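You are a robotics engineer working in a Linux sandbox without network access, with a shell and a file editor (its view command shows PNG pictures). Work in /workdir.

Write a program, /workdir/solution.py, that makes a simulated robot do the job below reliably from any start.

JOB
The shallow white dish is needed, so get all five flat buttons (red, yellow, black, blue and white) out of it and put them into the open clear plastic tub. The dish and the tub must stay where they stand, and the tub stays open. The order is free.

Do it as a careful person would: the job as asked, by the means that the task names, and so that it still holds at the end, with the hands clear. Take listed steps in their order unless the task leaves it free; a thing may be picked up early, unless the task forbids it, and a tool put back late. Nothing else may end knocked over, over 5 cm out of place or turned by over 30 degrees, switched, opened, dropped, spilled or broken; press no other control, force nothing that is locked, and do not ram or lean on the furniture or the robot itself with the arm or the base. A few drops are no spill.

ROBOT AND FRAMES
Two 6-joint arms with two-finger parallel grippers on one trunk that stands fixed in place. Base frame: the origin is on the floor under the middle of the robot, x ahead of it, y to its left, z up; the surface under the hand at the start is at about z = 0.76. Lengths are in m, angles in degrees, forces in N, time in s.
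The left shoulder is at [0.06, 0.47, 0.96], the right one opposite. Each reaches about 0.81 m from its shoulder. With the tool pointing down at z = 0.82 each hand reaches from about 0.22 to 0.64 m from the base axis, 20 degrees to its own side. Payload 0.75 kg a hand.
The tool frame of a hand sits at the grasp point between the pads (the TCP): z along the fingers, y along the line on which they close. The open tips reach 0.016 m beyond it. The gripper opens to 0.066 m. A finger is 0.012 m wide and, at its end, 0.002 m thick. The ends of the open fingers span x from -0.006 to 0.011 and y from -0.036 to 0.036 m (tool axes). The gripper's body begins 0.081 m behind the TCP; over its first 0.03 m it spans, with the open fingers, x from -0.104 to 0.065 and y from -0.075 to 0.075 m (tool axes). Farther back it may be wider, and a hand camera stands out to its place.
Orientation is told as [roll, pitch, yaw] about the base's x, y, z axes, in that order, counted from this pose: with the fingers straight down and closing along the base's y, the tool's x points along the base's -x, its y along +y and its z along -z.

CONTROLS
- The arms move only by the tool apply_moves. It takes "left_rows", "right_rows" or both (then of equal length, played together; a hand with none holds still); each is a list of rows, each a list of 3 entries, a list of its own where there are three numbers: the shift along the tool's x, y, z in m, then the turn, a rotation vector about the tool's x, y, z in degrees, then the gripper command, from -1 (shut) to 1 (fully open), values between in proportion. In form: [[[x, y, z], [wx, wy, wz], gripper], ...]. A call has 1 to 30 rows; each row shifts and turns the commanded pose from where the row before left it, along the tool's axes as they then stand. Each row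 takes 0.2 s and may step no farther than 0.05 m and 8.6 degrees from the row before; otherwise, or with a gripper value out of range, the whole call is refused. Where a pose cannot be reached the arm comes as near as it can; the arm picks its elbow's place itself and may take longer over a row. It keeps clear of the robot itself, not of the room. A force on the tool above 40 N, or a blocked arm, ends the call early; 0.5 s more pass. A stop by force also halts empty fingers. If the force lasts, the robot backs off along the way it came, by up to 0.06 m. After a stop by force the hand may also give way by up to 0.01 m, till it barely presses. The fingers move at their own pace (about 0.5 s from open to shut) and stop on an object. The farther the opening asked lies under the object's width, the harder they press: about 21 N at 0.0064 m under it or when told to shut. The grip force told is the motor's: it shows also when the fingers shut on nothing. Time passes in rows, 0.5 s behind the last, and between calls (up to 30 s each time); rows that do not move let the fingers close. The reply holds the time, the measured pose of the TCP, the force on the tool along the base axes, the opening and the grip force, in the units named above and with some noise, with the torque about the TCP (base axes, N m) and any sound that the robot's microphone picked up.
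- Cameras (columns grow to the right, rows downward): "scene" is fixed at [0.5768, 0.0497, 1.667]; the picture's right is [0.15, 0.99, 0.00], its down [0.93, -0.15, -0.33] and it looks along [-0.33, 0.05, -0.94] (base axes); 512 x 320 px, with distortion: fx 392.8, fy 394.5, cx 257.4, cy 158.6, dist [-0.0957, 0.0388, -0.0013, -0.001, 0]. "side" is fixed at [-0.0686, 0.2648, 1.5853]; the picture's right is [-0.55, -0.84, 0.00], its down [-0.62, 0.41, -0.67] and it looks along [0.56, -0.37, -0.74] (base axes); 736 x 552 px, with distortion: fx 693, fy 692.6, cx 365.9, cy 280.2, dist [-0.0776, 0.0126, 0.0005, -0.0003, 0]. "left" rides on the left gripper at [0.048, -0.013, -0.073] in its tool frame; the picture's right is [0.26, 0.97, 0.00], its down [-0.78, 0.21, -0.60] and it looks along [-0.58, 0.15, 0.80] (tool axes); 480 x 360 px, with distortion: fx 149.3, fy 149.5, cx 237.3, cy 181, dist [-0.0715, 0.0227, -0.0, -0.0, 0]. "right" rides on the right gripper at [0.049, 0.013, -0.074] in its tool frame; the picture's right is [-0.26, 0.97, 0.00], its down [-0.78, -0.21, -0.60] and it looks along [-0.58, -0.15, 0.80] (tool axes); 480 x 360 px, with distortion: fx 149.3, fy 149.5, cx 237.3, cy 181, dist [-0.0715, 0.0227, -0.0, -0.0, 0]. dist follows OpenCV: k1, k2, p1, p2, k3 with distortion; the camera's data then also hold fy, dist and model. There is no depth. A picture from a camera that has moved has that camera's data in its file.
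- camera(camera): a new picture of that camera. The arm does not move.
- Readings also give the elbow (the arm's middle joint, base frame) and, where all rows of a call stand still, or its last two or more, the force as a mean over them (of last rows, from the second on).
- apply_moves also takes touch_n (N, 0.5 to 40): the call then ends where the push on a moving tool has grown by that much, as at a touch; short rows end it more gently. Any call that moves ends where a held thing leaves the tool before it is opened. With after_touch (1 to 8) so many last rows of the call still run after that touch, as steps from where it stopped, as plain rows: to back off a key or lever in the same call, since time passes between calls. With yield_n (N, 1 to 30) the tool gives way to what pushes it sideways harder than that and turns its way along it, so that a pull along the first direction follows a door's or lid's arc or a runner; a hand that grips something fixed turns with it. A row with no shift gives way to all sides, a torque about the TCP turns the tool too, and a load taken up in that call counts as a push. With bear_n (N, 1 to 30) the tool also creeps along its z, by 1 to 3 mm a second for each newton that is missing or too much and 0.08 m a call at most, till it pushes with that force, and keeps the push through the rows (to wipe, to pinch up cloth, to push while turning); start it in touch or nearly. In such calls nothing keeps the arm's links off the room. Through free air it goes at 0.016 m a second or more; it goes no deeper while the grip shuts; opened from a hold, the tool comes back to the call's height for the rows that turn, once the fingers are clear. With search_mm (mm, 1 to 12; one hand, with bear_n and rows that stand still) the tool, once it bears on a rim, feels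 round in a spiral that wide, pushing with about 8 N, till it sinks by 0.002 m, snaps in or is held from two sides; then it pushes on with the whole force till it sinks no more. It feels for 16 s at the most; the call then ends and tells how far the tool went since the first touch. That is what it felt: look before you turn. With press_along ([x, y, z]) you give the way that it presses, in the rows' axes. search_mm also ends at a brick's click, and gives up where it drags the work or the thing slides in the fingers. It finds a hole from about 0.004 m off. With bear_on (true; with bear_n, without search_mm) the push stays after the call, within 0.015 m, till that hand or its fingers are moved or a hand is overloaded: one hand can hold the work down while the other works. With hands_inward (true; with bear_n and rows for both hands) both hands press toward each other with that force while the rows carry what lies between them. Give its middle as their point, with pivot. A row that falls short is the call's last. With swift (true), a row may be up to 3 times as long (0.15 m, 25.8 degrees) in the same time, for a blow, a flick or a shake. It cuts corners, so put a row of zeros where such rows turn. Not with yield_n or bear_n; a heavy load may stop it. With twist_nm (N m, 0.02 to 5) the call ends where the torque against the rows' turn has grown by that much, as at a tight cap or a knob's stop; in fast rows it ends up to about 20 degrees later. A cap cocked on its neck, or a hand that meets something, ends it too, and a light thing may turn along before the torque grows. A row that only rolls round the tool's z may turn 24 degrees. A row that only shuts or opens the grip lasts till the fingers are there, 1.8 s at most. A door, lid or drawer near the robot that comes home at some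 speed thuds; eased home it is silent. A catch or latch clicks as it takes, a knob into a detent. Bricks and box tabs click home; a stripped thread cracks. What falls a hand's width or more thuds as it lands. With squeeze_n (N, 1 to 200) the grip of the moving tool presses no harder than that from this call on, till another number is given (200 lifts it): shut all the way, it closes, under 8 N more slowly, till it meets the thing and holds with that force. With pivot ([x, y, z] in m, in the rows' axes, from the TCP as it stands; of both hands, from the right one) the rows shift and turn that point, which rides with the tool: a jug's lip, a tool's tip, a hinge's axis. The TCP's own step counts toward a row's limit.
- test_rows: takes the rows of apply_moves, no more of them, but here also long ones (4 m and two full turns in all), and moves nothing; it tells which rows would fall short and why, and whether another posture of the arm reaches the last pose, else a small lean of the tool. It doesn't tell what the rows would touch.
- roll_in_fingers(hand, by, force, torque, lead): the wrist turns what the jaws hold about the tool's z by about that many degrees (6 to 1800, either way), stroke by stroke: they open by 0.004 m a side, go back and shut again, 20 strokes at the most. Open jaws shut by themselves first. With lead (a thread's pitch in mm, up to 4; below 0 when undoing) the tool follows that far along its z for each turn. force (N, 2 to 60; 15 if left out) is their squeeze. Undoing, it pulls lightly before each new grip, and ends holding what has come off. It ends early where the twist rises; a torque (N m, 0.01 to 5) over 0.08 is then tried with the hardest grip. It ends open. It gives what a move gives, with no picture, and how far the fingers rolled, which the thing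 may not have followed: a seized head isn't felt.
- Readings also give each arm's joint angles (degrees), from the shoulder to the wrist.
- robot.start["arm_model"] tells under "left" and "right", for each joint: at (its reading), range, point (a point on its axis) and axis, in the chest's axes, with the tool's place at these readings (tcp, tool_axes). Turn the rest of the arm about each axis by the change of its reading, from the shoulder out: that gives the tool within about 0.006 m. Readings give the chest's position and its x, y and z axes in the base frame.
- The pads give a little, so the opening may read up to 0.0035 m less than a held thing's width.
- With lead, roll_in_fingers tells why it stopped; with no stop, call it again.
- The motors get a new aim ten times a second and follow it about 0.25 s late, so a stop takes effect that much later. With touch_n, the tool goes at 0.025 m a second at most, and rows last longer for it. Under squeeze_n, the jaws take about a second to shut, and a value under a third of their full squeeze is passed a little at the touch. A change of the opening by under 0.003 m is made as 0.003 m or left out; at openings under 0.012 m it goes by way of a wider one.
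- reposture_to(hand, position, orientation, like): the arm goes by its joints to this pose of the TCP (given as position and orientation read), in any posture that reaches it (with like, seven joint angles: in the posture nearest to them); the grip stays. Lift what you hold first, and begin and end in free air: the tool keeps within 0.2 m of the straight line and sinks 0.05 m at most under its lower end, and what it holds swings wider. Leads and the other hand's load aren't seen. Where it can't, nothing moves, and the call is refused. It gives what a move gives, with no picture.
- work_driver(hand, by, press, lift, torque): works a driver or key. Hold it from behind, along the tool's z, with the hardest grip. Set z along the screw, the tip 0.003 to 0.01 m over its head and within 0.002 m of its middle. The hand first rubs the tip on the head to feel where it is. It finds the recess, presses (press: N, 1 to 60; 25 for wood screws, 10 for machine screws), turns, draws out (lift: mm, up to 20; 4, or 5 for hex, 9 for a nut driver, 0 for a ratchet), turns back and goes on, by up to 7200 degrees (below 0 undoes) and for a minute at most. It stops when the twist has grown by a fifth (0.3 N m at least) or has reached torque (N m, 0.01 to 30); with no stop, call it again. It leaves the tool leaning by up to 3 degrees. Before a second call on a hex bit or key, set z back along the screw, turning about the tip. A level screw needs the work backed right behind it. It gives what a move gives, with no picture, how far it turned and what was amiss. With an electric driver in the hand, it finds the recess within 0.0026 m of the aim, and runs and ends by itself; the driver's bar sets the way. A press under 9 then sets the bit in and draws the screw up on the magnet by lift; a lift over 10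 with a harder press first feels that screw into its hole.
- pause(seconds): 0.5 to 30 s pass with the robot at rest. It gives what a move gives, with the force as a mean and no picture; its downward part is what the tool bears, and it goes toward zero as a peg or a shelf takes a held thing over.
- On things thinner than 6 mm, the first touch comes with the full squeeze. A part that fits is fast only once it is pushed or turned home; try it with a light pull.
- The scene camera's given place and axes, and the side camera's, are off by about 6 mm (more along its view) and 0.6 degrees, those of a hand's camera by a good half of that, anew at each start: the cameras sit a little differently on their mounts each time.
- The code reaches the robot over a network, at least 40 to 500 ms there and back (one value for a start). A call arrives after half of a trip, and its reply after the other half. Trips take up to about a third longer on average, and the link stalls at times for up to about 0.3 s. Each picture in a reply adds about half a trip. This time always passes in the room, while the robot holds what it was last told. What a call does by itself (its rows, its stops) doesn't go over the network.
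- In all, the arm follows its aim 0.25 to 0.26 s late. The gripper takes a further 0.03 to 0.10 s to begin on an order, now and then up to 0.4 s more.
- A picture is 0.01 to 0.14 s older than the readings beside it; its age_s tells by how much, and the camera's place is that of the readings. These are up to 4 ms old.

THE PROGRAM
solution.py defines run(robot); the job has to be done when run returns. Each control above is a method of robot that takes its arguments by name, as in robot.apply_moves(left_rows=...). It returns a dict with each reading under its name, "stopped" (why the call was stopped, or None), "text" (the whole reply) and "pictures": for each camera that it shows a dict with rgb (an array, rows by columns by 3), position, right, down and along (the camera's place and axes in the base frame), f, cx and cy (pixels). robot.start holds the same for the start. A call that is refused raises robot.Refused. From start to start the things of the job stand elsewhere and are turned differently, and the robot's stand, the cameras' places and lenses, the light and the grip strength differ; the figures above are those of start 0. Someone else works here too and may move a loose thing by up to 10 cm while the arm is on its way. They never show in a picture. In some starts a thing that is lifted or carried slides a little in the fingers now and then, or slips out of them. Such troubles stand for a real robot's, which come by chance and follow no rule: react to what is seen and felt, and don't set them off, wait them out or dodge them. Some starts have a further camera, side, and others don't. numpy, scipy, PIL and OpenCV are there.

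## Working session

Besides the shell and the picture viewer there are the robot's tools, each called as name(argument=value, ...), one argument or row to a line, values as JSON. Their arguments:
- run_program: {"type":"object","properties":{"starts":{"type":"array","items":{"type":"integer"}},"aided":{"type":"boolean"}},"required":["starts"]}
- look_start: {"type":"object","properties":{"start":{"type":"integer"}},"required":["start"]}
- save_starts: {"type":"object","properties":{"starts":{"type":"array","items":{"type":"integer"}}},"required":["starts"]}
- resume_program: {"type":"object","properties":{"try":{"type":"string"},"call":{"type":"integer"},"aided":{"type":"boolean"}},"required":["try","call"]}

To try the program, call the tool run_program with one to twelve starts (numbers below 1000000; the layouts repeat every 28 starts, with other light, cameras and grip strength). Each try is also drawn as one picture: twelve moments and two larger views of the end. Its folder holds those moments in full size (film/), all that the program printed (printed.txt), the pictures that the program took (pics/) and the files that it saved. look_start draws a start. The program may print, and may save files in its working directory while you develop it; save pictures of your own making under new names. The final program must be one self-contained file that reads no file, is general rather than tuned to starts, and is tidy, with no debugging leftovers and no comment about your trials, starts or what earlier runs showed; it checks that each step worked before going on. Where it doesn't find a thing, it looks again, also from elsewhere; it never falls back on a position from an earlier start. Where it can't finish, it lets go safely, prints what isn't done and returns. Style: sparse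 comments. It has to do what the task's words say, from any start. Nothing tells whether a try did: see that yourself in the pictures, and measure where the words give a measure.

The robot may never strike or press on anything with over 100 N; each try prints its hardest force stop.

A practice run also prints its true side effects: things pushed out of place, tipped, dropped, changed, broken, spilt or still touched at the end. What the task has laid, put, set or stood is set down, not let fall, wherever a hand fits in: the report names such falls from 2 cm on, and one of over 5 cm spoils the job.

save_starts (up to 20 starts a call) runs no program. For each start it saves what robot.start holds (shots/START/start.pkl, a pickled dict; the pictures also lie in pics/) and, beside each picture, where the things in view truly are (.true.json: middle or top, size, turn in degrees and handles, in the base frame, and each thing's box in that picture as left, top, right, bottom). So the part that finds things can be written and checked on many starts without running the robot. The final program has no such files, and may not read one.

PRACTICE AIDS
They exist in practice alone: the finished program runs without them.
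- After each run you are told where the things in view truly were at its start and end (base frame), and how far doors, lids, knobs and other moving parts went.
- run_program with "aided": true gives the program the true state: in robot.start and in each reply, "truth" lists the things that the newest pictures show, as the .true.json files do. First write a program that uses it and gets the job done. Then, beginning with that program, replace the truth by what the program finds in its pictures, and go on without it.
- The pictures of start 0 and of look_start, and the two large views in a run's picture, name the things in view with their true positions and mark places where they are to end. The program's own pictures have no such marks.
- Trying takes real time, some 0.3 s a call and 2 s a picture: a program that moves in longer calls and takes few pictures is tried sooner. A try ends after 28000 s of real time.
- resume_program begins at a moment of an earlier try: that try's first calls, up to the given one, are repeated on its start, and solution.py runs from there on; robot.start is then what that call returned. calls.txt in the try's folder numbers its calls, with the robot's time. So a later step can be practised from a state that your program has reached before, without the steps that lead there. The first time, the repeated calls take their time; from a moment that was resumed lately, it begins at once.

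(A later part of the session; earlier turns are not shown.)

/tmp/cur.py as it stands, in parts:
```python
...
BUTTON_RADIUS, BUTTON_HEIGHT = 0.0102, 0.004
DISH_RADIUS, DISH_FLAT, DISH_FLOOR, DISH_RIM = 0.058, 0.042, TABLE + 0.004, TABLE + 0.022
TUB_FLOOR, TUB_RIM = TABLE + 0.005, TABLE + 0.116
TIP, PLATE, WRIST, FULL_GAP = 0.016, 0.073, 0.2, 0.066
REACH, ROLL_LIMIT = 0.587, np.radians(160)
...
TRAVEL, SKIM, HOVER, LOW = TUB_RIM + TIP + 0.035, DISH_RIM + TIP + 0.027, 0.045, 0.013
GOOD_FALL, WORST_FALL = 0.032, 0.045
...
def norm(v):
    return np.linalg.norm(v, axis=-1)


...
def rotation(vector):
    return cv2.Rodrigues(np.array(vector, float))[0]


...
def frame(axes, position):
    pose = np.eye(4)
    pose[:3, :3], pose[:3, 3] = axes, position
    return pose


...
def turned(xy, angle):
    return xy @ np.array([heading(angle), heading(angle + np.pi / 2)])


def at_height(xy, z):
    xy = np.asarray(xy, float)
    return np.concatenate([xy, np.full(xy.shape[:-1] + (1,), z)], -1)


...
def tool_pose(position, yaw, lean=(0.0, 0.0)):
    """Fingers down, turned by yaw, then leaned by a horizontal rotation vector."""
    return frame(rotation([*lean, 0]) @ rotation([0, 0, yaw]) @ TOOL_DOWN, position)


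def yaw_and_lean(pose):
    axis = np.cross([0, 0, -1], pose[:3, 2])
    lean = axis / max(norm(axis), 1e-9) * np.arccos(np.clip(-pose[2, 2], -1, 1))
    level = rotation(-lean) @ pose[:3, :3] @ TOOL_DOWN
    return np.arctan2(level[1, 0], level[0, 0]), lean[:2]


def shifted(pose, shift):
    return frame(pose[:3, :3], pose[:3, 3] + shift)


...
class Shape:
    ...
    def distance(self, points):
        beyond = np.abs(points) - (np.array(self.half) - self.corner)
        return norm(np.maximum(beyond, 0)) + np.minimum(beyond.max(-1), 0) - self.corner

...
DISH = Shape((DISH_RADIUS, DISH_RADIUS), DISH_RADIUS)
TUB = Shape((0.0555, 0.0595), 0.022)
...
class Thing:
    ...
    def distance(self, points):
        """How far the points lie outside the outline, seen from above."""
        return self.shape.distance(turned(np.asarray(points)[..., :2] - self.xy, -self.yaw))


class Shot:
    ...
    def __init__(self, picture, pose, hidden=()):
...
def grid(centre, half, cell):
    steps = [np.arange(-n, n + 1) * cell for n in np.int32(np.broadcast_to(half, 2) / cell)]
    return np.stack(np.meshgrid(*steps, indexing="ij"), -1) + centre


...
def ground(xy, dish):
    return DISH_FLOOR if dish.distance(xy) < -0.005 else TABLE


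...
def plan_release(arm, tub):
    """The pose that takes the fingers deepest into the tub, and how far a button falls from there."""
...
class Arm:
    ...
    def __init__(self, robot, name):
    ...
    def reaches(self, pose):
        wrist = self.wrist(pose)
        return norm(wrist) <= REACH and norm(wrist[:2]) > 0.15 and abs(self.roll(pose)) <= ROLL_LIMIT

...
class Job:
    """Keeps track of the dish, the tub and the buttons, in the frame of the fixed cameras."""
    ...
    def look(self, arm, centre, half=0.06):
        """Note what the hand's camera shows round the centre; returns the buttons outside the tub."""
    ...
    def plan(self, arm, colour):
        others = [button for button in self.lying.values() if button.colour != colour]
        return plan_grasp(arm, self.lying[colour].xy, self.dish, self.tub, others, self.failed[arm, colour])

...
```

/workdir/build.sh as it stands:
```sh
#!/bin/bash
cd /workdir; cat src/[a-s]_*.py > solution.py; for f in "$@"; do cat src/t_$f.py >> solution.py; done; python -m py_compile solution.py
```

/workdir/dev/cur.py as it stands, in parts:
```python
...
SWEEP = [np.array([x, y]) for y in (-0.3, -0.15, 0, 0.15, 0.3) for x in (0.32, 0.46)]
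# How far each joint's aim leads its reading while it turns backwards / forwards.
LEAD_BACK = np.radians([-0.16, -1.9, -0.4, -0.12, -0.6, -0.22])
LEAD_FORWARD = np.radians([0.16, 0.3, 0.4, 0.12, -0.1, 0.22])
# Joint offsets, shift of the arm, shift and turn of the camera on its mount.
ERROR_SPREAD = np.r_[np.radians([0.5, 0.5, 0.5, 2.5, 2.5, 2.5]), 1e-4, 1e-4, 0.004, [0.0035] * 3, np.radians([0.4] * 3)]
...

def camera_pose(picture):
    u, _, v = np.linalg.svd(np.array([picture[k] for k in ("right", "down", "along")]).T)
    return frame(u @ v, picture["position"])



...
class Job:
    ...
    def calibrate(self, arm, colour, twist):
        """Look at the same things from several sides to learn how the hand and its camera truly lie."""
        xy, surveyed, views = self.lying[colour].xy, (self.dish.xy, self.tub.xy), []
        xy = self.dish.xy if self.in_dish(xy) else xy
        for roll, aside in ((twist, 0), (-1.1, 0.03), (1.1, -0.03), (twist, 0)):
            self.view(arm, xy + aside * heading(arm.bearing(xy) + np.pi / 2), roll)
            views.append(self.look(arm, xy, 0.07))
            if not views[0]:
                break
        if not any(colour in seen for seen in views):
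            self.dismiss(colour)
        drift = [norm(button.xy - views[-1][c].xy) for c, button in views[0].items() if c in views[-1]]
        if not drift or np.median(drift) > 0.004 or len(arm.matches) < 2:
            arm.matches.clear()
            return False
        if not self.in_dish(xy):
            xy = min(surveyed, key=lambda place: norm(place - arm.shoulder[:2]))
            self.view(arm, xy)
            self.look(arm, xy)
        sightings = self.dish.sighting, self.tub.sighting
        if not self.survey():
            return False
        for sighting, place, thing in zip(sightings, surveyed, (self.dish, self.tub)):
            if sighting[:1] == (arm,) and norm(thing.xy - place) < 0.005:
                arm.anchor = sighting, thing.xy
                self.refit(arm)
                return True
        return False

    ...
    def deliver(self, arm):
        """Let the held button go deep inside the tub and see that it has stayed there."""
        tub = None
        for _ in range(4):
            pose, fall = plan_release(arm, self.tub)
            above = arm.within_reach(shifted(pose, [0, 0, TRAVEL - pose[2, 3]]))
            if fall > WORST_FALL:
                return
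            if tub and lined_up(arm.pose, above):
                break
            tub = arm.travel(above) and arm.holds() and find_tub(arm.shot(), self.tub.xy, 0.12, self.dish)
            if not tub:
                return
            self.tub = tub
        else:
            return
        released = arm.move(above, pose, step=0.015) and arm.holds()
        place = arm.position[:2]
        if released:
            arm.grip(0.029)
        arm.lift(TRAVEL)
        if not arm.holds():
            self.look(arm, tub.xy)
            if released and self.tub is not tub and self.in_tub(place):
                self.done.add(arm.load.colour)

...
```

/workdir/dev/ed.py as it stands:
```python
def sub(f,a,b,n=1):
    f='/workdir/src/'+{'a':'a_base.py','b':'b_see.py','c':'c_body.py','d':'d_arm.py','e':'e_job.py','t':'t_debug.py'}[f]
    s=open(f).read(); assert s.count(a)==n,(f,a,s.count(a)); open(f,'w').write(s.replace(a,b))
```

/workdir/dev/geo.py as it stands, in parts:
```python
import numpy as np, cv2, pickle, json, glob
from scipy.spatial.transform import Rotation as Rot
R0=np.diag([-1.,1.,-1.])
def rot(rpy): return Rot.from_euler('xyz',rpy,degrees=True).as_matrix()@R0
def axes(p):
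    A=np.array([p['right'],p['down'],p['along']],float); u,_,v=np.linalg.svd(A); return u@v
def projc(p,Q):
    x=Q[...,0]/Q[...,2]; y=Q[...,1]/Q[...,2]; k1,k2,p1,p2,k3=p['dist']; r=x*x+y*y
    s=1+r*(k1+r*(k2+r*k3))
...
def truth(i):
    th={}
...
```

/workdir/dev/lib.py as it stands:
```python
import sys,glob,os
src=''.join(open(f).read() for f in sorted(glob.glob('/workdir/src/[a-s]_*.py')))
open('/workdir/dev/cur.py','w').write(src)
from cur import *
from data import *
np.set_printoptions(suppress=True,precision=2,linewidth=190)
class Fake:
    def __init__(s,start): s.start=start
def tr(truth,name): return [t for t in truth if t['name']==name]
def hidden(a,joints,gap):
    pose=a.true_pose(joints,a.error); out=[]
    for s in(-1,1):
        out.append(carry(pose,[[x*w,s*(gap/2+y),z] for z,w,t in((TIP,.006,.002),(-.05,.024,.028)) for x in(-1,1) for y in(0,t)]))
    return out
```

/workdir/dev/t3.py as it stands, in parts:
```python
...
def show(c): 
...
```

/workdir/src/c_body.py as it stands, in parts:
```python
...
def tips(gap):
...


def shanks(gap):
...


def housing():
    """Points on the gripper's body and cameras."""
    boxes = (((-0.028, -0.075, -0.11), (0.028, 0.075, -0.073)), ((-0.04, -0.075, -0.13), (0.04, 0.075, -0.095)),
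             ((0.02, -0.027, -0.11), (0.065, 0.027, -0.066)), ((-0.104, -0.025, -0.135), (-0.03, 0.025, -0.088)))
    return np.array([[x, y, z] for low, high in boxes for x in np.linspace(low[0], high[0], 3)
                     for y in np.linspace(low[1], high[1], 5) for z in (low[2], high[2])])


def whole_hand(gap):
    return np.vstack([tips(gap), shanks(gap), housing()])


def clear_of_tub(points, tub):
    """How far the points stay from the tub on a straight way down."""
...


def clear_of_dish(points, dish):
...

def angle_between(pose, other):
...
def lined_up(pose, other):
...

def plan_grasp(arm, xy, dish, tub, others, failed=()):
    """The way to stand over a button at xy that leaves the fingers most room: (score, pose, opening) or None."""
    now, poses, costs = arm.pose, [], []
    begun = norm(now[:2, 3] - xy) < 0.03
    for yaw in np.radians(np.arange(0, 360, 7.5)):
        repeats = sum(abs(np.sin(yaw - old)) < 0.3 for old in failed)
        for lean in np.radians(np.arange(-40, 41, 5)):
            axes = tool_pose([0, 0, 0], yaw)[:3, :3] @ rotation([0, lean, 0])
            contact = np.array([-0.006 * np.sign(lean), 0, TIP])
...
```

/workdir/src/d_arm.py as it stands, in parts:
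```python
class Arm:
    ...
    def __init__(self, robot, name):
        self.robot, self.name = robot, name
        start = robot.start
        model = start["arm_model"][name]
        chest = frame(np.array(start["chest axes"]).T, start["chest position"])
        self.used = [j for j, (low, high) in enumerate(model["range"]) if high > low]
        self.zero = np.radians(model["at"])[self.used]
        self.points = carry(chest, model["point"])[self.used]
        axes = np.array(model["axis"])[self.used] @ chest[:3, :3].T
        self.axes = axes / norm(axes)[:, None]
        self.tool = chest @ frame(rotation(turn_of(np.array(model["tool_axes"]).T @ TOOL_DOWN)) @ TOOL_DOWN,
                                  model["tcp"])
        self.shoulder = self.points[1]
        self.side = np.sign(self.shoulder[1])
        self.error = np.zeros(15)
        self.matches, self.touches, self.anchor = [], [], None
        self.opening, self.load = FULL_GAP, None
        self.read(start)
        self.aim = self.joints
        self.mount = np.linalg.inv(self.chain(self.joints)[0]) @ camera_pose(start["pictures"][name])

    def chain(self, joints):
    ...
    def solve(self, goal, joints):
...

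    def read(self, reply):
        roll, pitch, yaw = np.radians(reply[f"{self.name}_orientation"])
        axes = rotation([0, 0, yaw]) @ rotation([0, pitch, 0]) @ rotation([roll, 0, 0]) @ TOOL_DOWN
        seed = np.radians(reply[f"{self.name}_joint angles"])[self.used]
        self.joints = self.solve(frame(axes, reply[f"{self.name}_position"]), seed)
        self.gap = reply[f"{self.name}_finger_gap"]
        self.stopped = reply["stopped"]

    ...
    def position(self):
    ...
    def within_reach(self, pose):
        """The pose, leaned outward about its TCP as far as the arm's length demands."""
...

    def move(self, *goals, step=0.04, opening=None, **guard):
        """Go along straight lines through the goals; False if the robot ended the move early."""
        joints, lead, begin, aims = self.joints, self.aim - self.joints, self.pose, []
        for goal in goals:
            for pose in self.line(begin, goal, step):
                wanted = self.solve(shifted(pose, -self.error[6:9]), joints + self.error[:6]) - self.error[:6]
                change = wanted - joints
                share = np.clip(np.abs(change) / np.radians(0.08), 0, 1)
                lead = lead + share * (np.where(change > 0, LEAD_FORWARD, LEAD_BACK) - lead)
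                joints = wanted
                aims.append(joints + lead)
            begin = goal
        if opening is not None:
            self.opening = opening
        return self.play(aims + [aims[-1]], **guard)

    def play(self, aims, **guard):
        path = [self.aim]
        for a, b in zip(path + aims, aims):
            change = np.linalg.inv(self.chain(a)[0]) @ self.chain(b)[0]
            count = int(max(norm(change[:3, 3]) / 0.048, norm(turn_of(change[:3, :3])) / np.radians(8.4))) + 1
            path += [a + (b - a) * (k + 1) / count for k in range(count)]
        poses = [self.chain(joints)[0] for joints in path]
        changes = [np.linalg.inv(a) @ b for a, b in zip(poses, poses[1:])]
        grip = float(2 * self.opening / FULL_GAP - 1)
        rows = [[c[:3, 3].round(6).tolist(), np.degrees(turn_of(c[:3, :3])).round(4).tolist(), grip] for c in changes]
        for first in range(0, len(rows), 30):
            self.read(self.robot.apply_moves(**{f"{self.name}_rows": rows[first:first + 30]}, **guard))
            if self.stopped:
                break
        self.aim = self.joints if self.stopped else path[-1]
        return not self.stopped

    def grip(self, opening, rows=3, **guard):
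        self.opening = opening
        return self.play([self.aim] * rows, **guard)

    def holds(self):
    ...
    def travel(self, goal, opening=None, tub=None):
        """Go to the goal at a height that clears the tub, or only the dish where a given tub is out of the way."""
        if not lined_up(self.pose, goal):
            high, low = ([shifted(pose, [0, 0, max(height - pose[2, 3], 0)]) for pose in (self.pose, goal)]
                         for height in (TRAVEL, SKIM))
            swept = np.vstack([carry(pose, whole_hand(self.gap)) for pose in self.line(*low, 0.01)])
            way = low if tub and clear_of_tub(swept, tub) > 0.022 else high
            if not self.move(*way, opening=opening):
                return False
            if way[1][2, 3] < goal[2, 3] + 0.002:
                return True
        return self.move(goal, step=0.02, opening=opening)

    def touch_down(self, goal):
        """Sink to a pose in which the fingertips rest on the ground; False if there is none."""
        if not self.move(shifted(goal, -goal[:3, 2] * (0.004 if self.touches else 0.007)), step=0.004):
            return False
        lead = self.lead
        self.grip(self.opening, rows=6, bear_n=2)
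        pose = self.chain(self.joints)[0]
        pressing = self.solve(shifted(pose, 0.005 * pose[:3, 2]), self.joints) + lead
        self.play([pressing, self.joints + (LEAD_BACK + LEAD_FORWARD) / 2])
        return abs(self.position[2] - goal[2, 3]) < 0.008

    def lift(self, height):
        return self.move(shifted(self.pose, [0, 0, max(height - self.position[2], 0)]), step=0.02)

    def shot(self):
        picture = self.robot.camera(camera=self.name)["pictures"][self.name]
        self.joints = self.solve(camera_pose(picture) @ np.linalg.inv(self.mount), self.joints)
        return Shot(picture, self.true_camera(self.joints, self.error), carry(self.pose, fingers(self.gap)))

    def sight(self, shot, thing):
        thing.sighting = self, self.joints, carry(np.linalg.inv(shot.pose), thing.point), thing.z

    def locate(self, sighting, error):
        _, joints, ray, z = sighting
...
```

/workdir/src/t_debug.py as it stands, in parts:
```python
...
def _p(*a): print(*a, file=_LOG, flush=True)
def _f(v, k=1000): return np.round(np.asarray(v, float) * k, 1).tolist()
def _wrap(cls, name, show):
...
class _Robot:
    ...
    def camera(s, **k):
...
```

```bash
cd /workdir/dev; cat > /tmp/e1.py <<'E'
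from ed import sub
sub('a','''# How far each joint's aim leads its reading while it turns backwards / forwards.
LEAD_BACK = np.radians([-0.16, -1.9, -0.4, -0.12, -0.6, -0.22])
LEAD_FORWARD = np.radians([0.16, 0.3, 0.4, 0.12, -0.1, 0.22])
''','''# A joint trails its aim by its friction; the shoulder also sags with the arm's stretch.
FRICTION, SAG = np.radians([0.16, 1.15, 0.4, 0.12, 0.2, 0.2]), np.array([0, 0.052, 0, 0, 0, 0])
''')
sub('d','''        self.aim = self.joints
        self.mount''','''        self.aim = self.joints
        self.bias = -0.4 * FRICTION * (SAG > 0) - SAG * self.chain(self.joints)[1][2]
        self.mount''')
sub('d','''    def read(self, reply):''','''    def resting(self, joints):
        """The aim that holds the joints there without urging them either way."""
        return joints + self.bias + SAG * self.chain(joints)[1][2]

    def read(self, reply):''')
sub('d','''    def move(self, *goals, step=0.04, opening=None, **guard):
        """Go along straight lines through the goals; False if the robot ended the move early."""
        joints, lead, begin, aims = self.joints, self.aim - self.joints, self.pose, []
''','''    def move(self, *goals, step=0.04, opening=None):
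        """Go along straight lines through the goals; False if the robot ended the move early."""
        joints, urge, begin, aims = self.joints, self.aim - self.resting(self.joints), self.pose, []
''')
sub('d','''                lead = lead + share * (np.where(change > 0, LEAD_FORWARD, LEAD_BACK) - lead)
                joints = wanted
                aims.append(joints + lead)
''','''                joints, urge = wanted, urge + share * (np.sign(change) * FRICTION - urge)
                aims.append(self.resting(joints) + urge)
''')
sub('d','return self.play(aims + [aims[-1]], **guard)','return self.play(aims + [aims[-1]])')
sub('d','def play(self, aims, **guard):','def play(self, aims):')
sub('d','rows[first:first + 30]}, **guard))','rows[first:first + 30]}))')
sub('d','self.aim = self.joints if self.stopped else path[-1]','self.aim = self.resting(self.joints) if self.stopped else path[-1]')
sub('d','''    def grip(self, opening, rows=3, **guard):
        self.opening = opening
        return self.play([self.aim] * rows, **guard)
''','''    def grip(self, opening):
        self.opening = opening
        return self.play([self.aim] * 3)
''')
s=open('/workdir/src/d_arm.py').read()
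a=s.index('    def touch_down'); b=s.index('    def lift')
s=s[:a]+'''    def touch_down(self, goal):
        """Sink by small steps till the fingertips rest on the ground; False if it isn't where it should be."""
        for _ in range(3):
            if not self.move(shifted(goal, [0, 0, 0.009]), step=0.004):
                return False
            if norm(self.position[:2] - goal[:2, 3]) < 0.001:
                break
        doubt = 0.003 if self.touches else 0.007
        if not self.move(at_level(self.pose, goal[2, 3] + doubt / 2 + 0.001), step=0.004):
            return False
        pose, joints, lead = self.chain(self.joints)[0], self.joints, self.aim - self.joints
        heights = [np.inf, self.position[2]]
        for depth in np.arange(1, 16) * 0.0015:
            joints = self.solve(shifted(pose, [0, 0, -depth]), joints)
            if not self.play([joints + lead]):
                return False
            heights.append(self.position[2])
            if heights[-3] - heights[-1] < 0.0007:
                self.play([self.resting(self.joints)])
                return -0.009 < self.position[2] - goal[2, 3] < doubt
        return False

'''+s[b:]
open('/workdir/src/d_arm.py','w').write(s)
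sub('a','''def camera_pose(''','''def at_level(pose, z):
    return frame(pose[:3, :3], at_height(pose[:2, 3], z))


def camera_pose(''')
sub('d','return self.move(shifted(self.pose, [0, 0, max(height - self.position[2], 0)]), step=0.02)','return self.move(at_level(self.pose, max(height, self.position[2])), step=0.02)')
sub('d','''([shifted(pose, [0, 0, max(height - pose[2, 3], 0)]) for pose in (self.pose, goal)]''','''([at_level(pose, max(height, pose[2, 3])) for pose in (self.pose, goal)]''')
sub('e','arm.within_reach(shifted(pose, [0, 0, TRAVEL - pose[2, 3]]))','arm.within_reach(at_level(pose, TRAVEL))')
sub('e','''            views.append(self.look(arm, xy, 0.07))''','''            views.append({c: button.xy for c, button in self.look(arm, xy, 0.07).items()})''')
sub('e','''[norm(button.xy - views[-1][c].xy) for c, button in views[0].items() if c in views[-1]]''','''[norm(place - views[-1][c]) for c, place in views[0].items() if c in views[-1]]''')
E
PYTHONPATH=. python /tmp/e1.py; cat > t16.py <<'E'
from lib import *
import geo,time
for i in range(28):
    st=pickle.load(open(f'../shots/{i}/start.pkl','rb')); J=Job(Fake(st)); T=geo.truth(i)
    dish=Thing(DISH,np.array(T['button dish']['centre'][:2]),DISH_RIM); tub=Thing(TUB,np.array(T['plastic tub']['centre'][:2]),TUB_RIM,np.radians(T['plastic tub']['yaw']))
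    print(i,dish.xy*100,tub.xy*100,round(np.degrees(tub.yaw)),'gap',round(tub.distance(dish.xy)*1000),'dist dish',[round(norm(dish.xy-a.shoulder[:2])*1000) for a in J.arms],'tub',[round(norm(tub.xy-a.shoulder[:2])*1000) for a in J.arms],[round(plan_release(a,tub)[1]*1000) for a in J.arms])
E
python t16.py
```

```text
0 [43. 15.] [38.3 -4.4] 152 gap 135 dist dish [722, 489] tub [535, 607] [29, 37]
1 [43. 15.] [ 37.9 -10.7] 132 gap 190 dist dish [722, 489] tub [483, 659] [29, 59]
2 [38. 10.] [ 36.8 -20.9] 32 gap 237 dist dish [654, 489] tub [404, 745] [29, 96]
3 [38.  0.] [ 31.8 -18.3] -14 gap 133 dist dish [569, 568] tub [386, 702] [29, 80]
4 [43. 15.] [40.6 -5.3] 52 gap 135 dist dish [722, 489] tub [542, 627] [29, 40]
5 [38.  0.] [ 35.5 -17. ] 117 gap 101 dist dish [569, 569] tub [421, 705] [29, 80]
6 [38. 10.] [ 39.  -13.3] 7 gap 173 dist dish [654, 489] tub [472, 687] [29, 73]
7 [43. 15.] [30.5 -3.2] 55 gap 165 dist dish [722, 489] tub [502, 559] [29, 29]
8 [38.  0.] [ 41.4 -21.9] -81 gap 166 dist dish [569, 568] tub [434, 774] [29, 98]
9 [43.  5.] [ 44.2 -10.2] -52 gap 83 dist dish [638, 560] tub [530, 688] [29, 72]
10 [43.  5.] [ 41.2 -15.8] -175 gap 146 dist dish [638, 560] tub [470, 720] [29, 91]
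11 [38. 10.] [39.7 -6.1] -178 gap 102 dist dish [654, 489] tub [530, 629] [29, 43]
12 [38. 10.] [32.5 -9. ] 141 gap 129 dist dish [654, 489] tub [464, 619] [29, 39]
13 [43. 15.] [ 30.6 -10.1] -71 gap 208 dist dish [722, 489] tub [443, 622] [29, 37]
14 [43. 15.] [41.6 -8.1] 164 gap 167 dist dish [722, 489] tub [527, 656] [29, 57]
15 [38. 10.] [34.5 -9.6] -120 gap 135 dist dish [654, 489] tub [470, 634] [29, 45]
16 [38. 10.] [ 36.6 -10.7] 92 gap 151 dist dish [654, 489] tub [475, 653] [29, 56]
17 [43. 15.] [ 39.9 -13.9] 64 gap 226 dist dish [722, 489] tub [474, 697] [29, 78]
18 [38.  0.] [ 35.1 -23.7] -81 gap 176 dist dish [569, 568] tub [373, 764] [29, 97]
19 [48. 20.] [ 45.4 -10.2] -57 gap 232 dist dish [791, 499] tub [539, 695] [29, 75]
20 [43. 10.] [37.8 -6.1] 165 gap 109 dist dish [680, 523] tub [518, 619] [29, 41]
21 [43.  5.] [ 36.4 -10.5] 152 gap 108 dist dish [638, 560] tub [475, 651] [29, 55]
22 [38. 15.] [ 35.6 -13.1] 60 gap 215 dist dish [698, 452] tub [450, 670] [29, 61]
23 [38. 10.] [ 37.1 -10.5] -119 gap 138 dist dish [654, 489] tub [480, 654] [29, 53]
24 [43. 15.] [37.  -5.5] -130 gap 147 dist dish [722, 489] tub [518, 610] [29, 35]
25 [43. 15.] [ 44.3 -14.5] -41 gap 223 dist dish [722, 489] tub [503, 725] [29, 95]
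26 [38. 10.] [34.4 -9.7] -10 gap 141 dist dish [654, 489] tub [469, 634] [29, 46]
27 [43.  5.] [ 45.3 -17.3] 12 gap 163 dist dish [638, 560] tub [492, 753] [29, 98]
```

```bash
cd /workdir/dev; cat > /tmp/e2.py <<'E'
from ed import sub
s=open('/workdir/src/c_body.py').read()
a=s.index('def housing'); b=s.index('def whole_hand')
s=s[:a]+'''def housing():
    """Points a little ahead of the gripper's body and camera."""
    faces = ((-0.028, 0.028, 0.075, -0.075), (-0.04, 0.04, 0.075, -0.095),
             (0.02, 0.065, 0.027, -0.067), (-0.104, -0.03, 0.025, -0.088))
    return np.array([[x, y, z] for back, front, width, z in faces for x in np.linspace(back, front, 5)
                     for y in np.linspace(-width, width, int(width / 0.009) + 1)])


'''+s[b:]
a=s.index('def plan_grasp')
s=s[:a]+'''def placed(poses, points):
    return np.einsum("nij,pj->npi", poses[:, :3, :3], points) + poses[:, None, :3, 3]


def plan_grasp(arm, xy, dish, tub, others, failed=()):
    """The way to stand over a button at xy that leaves the fingers most room: (score, pose, opening) or None."""
    now, poses, costs = arm.pose, [], []
    begun = norm(now[:2, 3] - xy) < 0.03
    stances = [(lean, -0.007 * lean) for lean in np.radians(np.arange(-30, 31, 5))] + [(0, -0.003), (0, 0.003)]
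    for yaw in np.radians(np.arange(0, 360, 7.5)):
        repeats = sum(abs(np.sin(yaw - old)) < 0.3 for old in failed)
        for lean, aside in stances:
            axes = tool_pose([0, 0, 0], yaw)[:3, :3] @ rotation([0, lean, 0])
            lowest = axes @ [-0.006 * np.sign(lean), 0, TIP]
            pose = frame(axes, np.r_[xy - (axes @ [aside, 0, TIP])[:2], ground(xy, dish) - lowest[2]])
            if arm.reaches(pose) and arm.reaches(shifted(pose, [0, 0, HOVER])):
                turn = angle_between(now, pose)
                poses.append(pose)
                costs.append(0.8 * abs(lean) + 2 * lean ** 2 + 50 * abs(aside) + 0.03 * arm.roll(pose) ** 2
                             + 0.5 * repeats + begun * (0.1 * (turn > 0.045) + 0.2 * (turn > 0.1) - 0.3))
    if not poses:
        return None
    poses, best = np.array(poses), None
    by_tub = clear_of_tub(placed(poses, whole_hand(FULL_GAP / 2)), tub)
    for opening in (0.028, 0.031, 0.036):
        ends = placed(poses, tips(opening))
        room = [np.full(len(poses), 0.55 + (opening / 2 - BUTTON_RADIUS) / 0.012), by_tub / 0.02,
                clear_of_dish(np.hstack([ends, placed(poses, shanks(opening))]), dish) / 0.004]
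        room = np.minimum(room + [other.distance(ends).min(-1) / 0.006 for other in others], 1.3)
        scores = (room.min(0) + 0.3 * room.mean(0) - costs - 100 * (by_tub < 0.006)
                  + 0.15 * (begun and opening == arm.opening))
        if best is None or scores.max() > best[0]:
            best = scores.max(), poses[scores.argmax()], opening
    return best if best[0] > -6 else None


def plan_release(arm, tub):
    """The pose that takes the fingers deepest into the tub, and how far a button falls from there."""
    spins = np.array([frame(rotation([0, 0, yaw]), 0) for yaw in np.radians(np.arange(0, 360, 15)) + tub.yaw])
    now, plans = arm.pose, []
    for place in tub.xy + turned(grid(0, 0.017, 0.008).reshape(-1, 2), tub.yaw):
        pose = arm.within_reach(tool_pose(at_height(place, TUB_RIM - 0.06), 2 * tub.yaw))
        poses = pose @ spins
        points = placed(poses, whole_hand(FULL_GAP / 2))
        outside = tub.distance(points)
        rises = TUB_RIM - np.where((outside > -0.009) & (outside < 0.016), points[..., 2], np.inf).min(-1)
        for pose, rise, tip in zip(poses, rises, points[:, :20].mean(1)):
            fall, roll = tip[2] + rise - TUB_FLOOR, abs(arm.roll(pose))
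            cost = fall + 0.2 * norm(tip[:2] - tub.xy) + 0.001 * roll ** 2 + (roll > ROLL_LIMIT)
            plans.append((cost - 0.004 * lined_up(now, pose), shifted(pose, [0, 0, rise]), fall))
    return min(plans, key=lambda plan: plan[0])[1:]
'''
open('/workdir/src/c_body.py','w').write(s)
E
PYTHONPATH=. python /tmp/e2.py; cat > t16.py <<'E'
from lib import *
import geo,time
for i in range(28):
    st=pickle.load(open(f'../shots/{i}/start.pkl','rb')); J=Job(Fake(st)); T=geo.truth(i)
    dish=Thing(DISH,np.array(T['button dish']['centre'][:2]),DISH_RIM); tub=Thing(TUB,np.array(T['plastic tub']['centre'][:2]),TUB_RIM,np.radians(T['plastic tub']['yaw']))
    t0=time.time(); m=''
    for a in J.arms:
        p,f=plan_release(a,tub); m+=f" | {norm(tub.xy-a.shoulder[:2])*1000:.0f} fall {f*1000:.0f} lean {np.degrees(norm(yaw_and_lean(p)[1])):.0f} roll {np.degrees(a.roll(p)):.0f} off {np.round(turned(p[:2,3]-tub.xy,-tub.yaw)*1000)}"
    print(i,m,round(time.time()-t0,2))
E
python t16.py
```

```text
0  | 535 fall 20 lean 0 roll 9 off [  0. -16.] | 607 fall 26 lean 6 roll -150 off [0. 0.] 0.14
1  | 483 fall 20 lean 0 roll -6 off [ -0. -16.] | 659 fall 51 lean 21 roll 13 off [0. 0.] 0.18
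2  | 404 fall 20 lean 0 roll 79 off [-0. 16.] | 745 fall 86 lean 45 roll 8 off [0. 8.] 0.21
3  | 386 fall 20 lean 0 roll 27 off [-0. 16.] | 702 fall 76 lean 32 roll -22 off [ 8. 16.] 0.18
4  | 542 fall 20 lean 0 roll -87 off [ -0. -16.] | 627 fall 37 lean 13 roll 108 off [ 8. -8.] 0.17
5  | 421 fall 20 lean 0 roll -18 off [ -0. -16.] | 705 fall 70 lean 33 roll 2 off [8. 0.] 0.18
6  | 472 fall 20 lean 0 roll 50 off [-0. 16.] | 687 fall 58 lean 31 roll 158 off [8. 0.] 0.17
7  | 502 fall 20 lean 0 roll 82 off [-0. 16.] | 559 fall 20 lean 0 roll 28 off [  0. -16.] 0.14
8  | 434 fall 20 lean 0 roll -25 off [ 0. 16.] | 774 fall 90 lean 45 roll -3 off [-8. -0.] 0.18
9  | 530 fall 20 lean 0 roll -6 off [-0. 16.] | 688 fall 66 lean 27 roll 4 off [-8.  0.] 0.18
10  | 470 fall 20 lean 0 roll 52 off [ -0. -16.] | 720 fall 81 lean 39 roll -10 off [-8. -8.] 0.18
11  | 530 fall 20 lean 0 roll 40 off [ -0. -16.] | 629 fall 35 lean 13 roll 149 off [-8.  0.] 0.16
12  | 464 fall 20 lean 0 roll -4 off [ -0. -16.] | 619 fall 27 lean 7 roll -154 off [ 8. -0.] 0.16
13  | 443 fall 20 lean 0 roll -36 off [ 0. 16.] | 622 fall 37 lean 8 roll -4 off [-8.  0.] 0.16
14  | 527 fall 20 lean 0 roll 26 off [ -0. -16.] | 656 fall 52 lean 21 roll 43 off [ 8. 16.] 0.17
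15  | 470 fall 20 lean 0 roll -81 off [-0. 16.] | 634 fall 39 lean 14 roll 122 off [-8.  8.] 0.16
16  | 475 fall 20 lean 0 roll -46 off [ -0. -16.] | 653 fall 49 lean 18 roll -27 off [ 8. -8.] 0.17
17  | 474 fall 20 lean 0 roll -68 off [  0. -16.] | 697 fall 74 lean 34 roll 5 off [-8.  0.] 0.18
18  | 373 fall 20 lean 0 roll -29 off [ 0. 16.] | 764 fall 83 lean 45 roll 2 off [0. 0.] 0.18
19  | 539 fall 20 lean 0 roll -10 off [-0. 16.] | 695 fall 66 lean 29 roll -2 off [-8.  0.] 0.17
20  | 518 fall 20 lean 0 roll 22 off [  0. -16.] | 619 fall 29 lean 8 roll -135 off [8. 0.] 0.16
21  | 475 fall 20 lean 0 roll 11 off [  0. -16.] | 651 fall 48 lean 18 roll 35 off [8. 8.] 0.17
22  | 450 fall 20 lean 0 roll -77 off [  0. -16.] | 670 fall 58 lean 25 roll 35 off [-16.   8.] 0.18
23  | 480 fall 20 lean 0 roll -77 off [ 0. 16.] | 654 fall 49 lean 19 roll 34 off [ 8. -8.] 0.16
24  | 518 fall 20 lean 0 roll 85 off [  0. -16.] | 610 fall 30 lean 7 roll 109 off [0. 0.] 0.15
25  | 503 fall 20 lean 0 roll 8 off [ 0. 16.] | 725 fall 81 lean 43 roll 2 off [0. 0.] 0.18
26  | 469 fall 20 lean 0 roll 26 off [ 0. 16.] | 634 fall 36 lean 13 roll 142 off [8. 8.] 0.16
27  | 492 fall 20 lean 0 roll 63 off [ 0. 16.] | 753 fall 88 lean 45 roll -5 off [8. 8.] 0.18
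```

```bash
cd /workdir/dev; cat > /tmp/e3.py <<'E'
from ed import sub
sub('c','for yaw in np.radians(np.arange(0, 360, 15)) + tub.yaw])','for yaw in np.radians(np.arange(0, 360, 15))])')
sub('c','2 * tub.yaw','tub.yaw')
sub('a','GOOD_FALL, WORST_FALL = 0.032, 0.045','GOOD_FALL, WORST_FALL = 0.04, 0.045')
sub('t',"""_T['truth'] = o.get('truth'); return o""","""_T['truth'] = o.get('truth'); _watch(_T['truth']); return o""")
sub('t',"class _Robot:","""_SEEN = {}
def _watch(T):
    for t in T or []:
        if t['name'] in ('button dish', 'plastic tub'):
            c = np.array(t['centre'])
            if t['name'] not in _SEEN or norm(c - _SEEN[t['name']]) > 0.0018:
                _SEEN[t['name']] = c; _p(f"[{_T.get('t', 0):.0f} c{_T.get('n', 0)}] ==== TRUE", t['name'], _f(c), t['yaw'], t['tilt'])
class _Robot:""")
sub('t',"""_wrap(Arm, "touch_down", lambda a, r, g: f"{r} at""","""_wrap(Arm, "touch_down", lambda a, r, g: f"==== {r} lean {np.degrees(norm(yaw_and_lean(g)[1])):.0f} gap {a.gap * 1000:.0f} at""")
sub('t',"""_wrap(Arm, "grip",""","""_wrap(Arm, "play", lambda a, r, g: f"{len(g)} z {_f(a.position)}" if len(g) == 1 else '')
_wrap(Arm, "grip",""")
sub('t',"""        _p(f"[{_T.get('t', 0):.0f} c{_T.get('n', 0)}] {name}", show(self, r, *a, **k))
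""","""        text = show(self, r, *a, **k)
        if text != '' or name == 'look': _p(f"[{_T.get('t', 0):.0f} c{_T.get('n', 0)}] {name}", text)
""")
sub('t',"def __init__(s, r): s.r = r; s.start = r.start","def __init__(s, r): s.r = r; s.start = r.start; s.Refused = r.Refused; _watch(r.start.get('truth'))")
E
PYTHONPATH=. python /tmp/e3.py; cd ..; ./build.sh debug; cd dev; python t8.py
```

```text
0 [0.43 0.15] [ 0.38 -0.04] falls 20 26 l0.9/0/28 l1.3/0/31 l1.3/0/31 l1.3/0/31 l1.5/0/36 | spot [318. 124.] tub 108 dish 57  r0.9/20/25 l1.6/0/30 6.3s 1.3s
1 [0.43 0.15] [ 0.38 -0.11] falls 20 51 l0.9/0/28 l1.3/0/31 l1.3/0/31 l1.3/0/31 l1.5/0/36 | spot [304.  48.] tub 110 dish 104  r1.6/0/26 l1.6/0/34 6.0s 1.6s
2 [0.38 0.1 ] [ 0.37 -0.21] falls 20 86 l0.9/5/28 l1.3/0/31 l1.3/0/31 l1.3/0/31 l1.5/0/36 | spot [246.   0.] tub 182 dish 109  r1.6/0/98 l1.6/0/76 7.5s 1.1s
3 [0.38 0.  ] [ 0.32 -0.18] falls 20 76 r0.9/5/28 r1.3/0/31 r1.3/0/31 r1.2/5/31 r1.5/0/36 | spot [250.   0.] tub 124 dish 72  r1.6/0/51 l1.6/0/27 7.2s 1.1s
4 [0.43 0.15] [ 0.41 -0.05] falls 20 37 l0.9/0/28 l1.3/0/31 l1.3/0/31 l1.3/0/31 l1.5/0/36 | ~spot [316.  42.] tub 70 dish 99  r1.0/15/23 l0.9/15/27 6.2s 1.3s
5 [0.38 0.  ] [ 0.35 -0.17] falls 20 70 r0.9/5/28 r1.2/5/31 r1.3/0/31 r1.2/0/31 r1.3/10/36 | spot [254.   0.] tub 142 dish 68  r1.6/0/59 l1.6/0/36 8.0s 1.0s
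6 [0.38 0.1 ] [ 0.39 -0.13] falls 20 58 l0.9/5/28 l1.3/0/31 l1.3/0/31 l1.3/0/31 l1.5/0/36 | spot [246.   0.] tub 124 dish 109  r1.6/0/40 l1.6/0/33 6.3s 0.8s
7 [0.43 0.15] [ 0.3  -0.03] falls 20 20 l0.9/0/28 l1.3/0/31 l1.3/0/31 l1.3/0/31 l1.5/0/36 | spot [484.   0.] tub 110 dish 101  r1.1/15/25 l1.1/15/28 6.2s 1.5s
8 [0.38 0.  ] [ 0.41 -0.22] falls 20 90 r0.9/5/28 r1.3/0/31 r1.3/0/31 r1.2/5/31 r1.5/0/36 | spot [260.   0.] tub 200 dish 62  r1.6/0/117 l1.6/0/94 6.7s 1.0s
9 [0.43 0.05] [ 0.44 -0.1 ] falls 20 66 l0.9/0/28 l1.1/0/31 l1.0/5/28 l0.6/15/28 l1.0/10/31 | spot [298.   0.] tub 114 dish 83  r1.6/0/34 l1.6/0/33 5.5s 0.8s
10 [0.43 0.05] [ 0.41 -0.16] falls 20 81 l0.9/0/28 l1.3/0/31 l1.3/0/31 l1.3/0/31 l1.5/0/36 | spot [306.   0.] tub 120 dish 76  r1.6/0/35 l1.6/0/26 6.7s 1.6s
11 [0.38 0.1 ] [ 0.4  -0.06] falls 20 35 l0.9/0/28 l1.2/0/31 l1.2/5/31 l1.2/0/31 l1.2/10/36 | ~spot [302.  46.] tub 71 dish 37  r1.1/15/26 l1.0/15/23 6.1s 1.6s
12 [0.38 0.1 ] [ 0.33 -0.09] falls 20 27 l0.9/5/28 l1.3/0/31 l1.3/0/31 l1.3/0/31 l1.4/0/36 | ~spot [456.  22.] tub 110 dish 51  r1.1/15/27 l1.5/5/34 6.0s 1.4s
13 [0.43 0.15] [ 0.31 -0.1 ] falls 20 37 l0.9/0/28 l1.3/0/31 l1.3/0/31 l1.3/0/31 l1.5/0/36 | spot [286.  66.] tub 109 dish 109  r1.6/0/36 l1.6/0/30 7.0s 1.0s
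14 [0.43 0.15] [ 0.42 -0.08] falls 20 52 l0.9/0/28 l1.3/0/31 l1.3/0/31 l1.3/0/31 l1.5/0/36 | ~spot [316.  42.] tub 88 dish 99  r1.6/0/24 l1.4/5/24 5.8s 0.7s
15 [0.38 0.1 ] [ 0.34 -0.1 ] falls 20 39 l0.9/5/28 l1.3/0/31 l1.3/0/31 l1.3/0/31 l1.4/0/36 | ~spot [302.  46.] tub 76 dish 37  r1.2/10/24 l1.3/10/24 6.2s 1.6s
16 [0.38 0.1 ] [ 0.37 -0.11] falls 20 49 l0.9/5/28 l1.3/0/31 l1.3/0/31 l1.3/0/31 l1.5/0/36 | ~spot [302.  46.] tub 101 dish 37  r1.6/0/32 l1.5/0/26 6.4s 1.5s
17 [0.43 0.15] [ 0.4  -0.14] falls 20 74 l0.9/0/28 l1.3/0/31 l1.3/0/31 l1.3/0/31 l1.5/0/36 | ~spot [316.  24.] tub 111 dish 112  r1.6/0/26 l1.6/0/30 6.3s 1.2s
18 [0.38 0.  ] [ 0.35 -0.24] falls 20 83 r0.9/5/28 r1.3/0/31 r1.3/0/31 r1.2/5/31 r1.5/0/36 | spot [266.   0.] tub 192 dish 56  r1.6/0/119 l1.6/0/85 7.3s 1.0s
19 [0.48 0.2 ] [ 0.45 -0.1 ] falls 20 66 l0.9/0/28 l1.3/0/31 l1.3/0/31 l1.3/0/31 l1.5/0/36 | spot [344.  24.] tub 110 dish 164  r1.6/0/26 l1.6/0/29 6.4s 1.2s
20 [0.43 0.1 ] [ 0.38 -0.06] falls 20 29 l0.9/0/28 l1.3/0/31 l1.3/0/31 l1.2/0/28 l1.3/5/36 | ~spot [316. 110.] tub 110 dish 56  r1.1/15/25 l1.6/0/27 6.0s 1.3s
21 [0.43 0.05] [ 0.36 -0.1 ] falls 20 48 l0.9/0/28 l1.3/0/31 l1.3/0/31 l1.0/0/28 l1.3/5/36 | spot [298.  64.] tub 110 dish 75  r1.5/5/32 l1.6/0/30 5.7s 0.8s
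22 [0.38 0.15] [ 0.36 -0.13] falls 20 58 l0.9/0/28 l1.3/0/31 l1.3/0/31 l1.3/0/31 l1.5/0/36 | ~spot [316.  46.] tub 109 dish 64  r1.6/0/39 l1.6/0/27 6.3s 0.9s
23 [0.38 0.1 ] [ 0.37 -0.1 ] falls 20 49 l0.9/0/28 l1.3/0/31 l1.3/0/31 l1.3/0/31 l1.5/0/36 | ~spot [302.  46.] tub 94 dish 37  r1.6/0/27 l1.6/0/26 6.5s 1.5s
24 [0.43 0.15] [ 0.37 -0.06] falls 20 30 l0.9/0/28 l1.3/0/31 l1.3/0/31 l1.3/0/31 l1.5/0/36 | ~spot [316. 118.] tub 110 dish 60  r0.9/20/29 l1.6/0/36 6.3s 1.5s
25 [0.43 0.15] [ 0.44 -0.14] falls 20 81 l0.9/0/28 l1.3/0/31 l1.3/0/31 l1.3/0/31 l1.5/0/36 | ~spot [316.   0.] tub 135 dish 130  r1.6/0/54 l1.6/0/29 6.2s 0.8s
26 [0.38 0.1 ] [ 0.34 -0.1 ] falls 20 36 l0.9/0/28 l1.3/0/31 l1.3/0/31 l1.3/0/31 l1.5/0/36 | ~spot [302.  46.] tub 79 dish 37  r1.3/10/27 l1.2/10/24 6.7s 1.6s
27 [0.43 0.05] [ 0.45 -0.17] falls 20 88 l0.9/0/28 l1.3/0/31 l1.3/0/31 l1.3/0/31 l1.5/0/36 | ~spot [316.   0.] tub 151 dish 66  r1.6/0/66 l1.6/0/47 6.0s 0.8s
```

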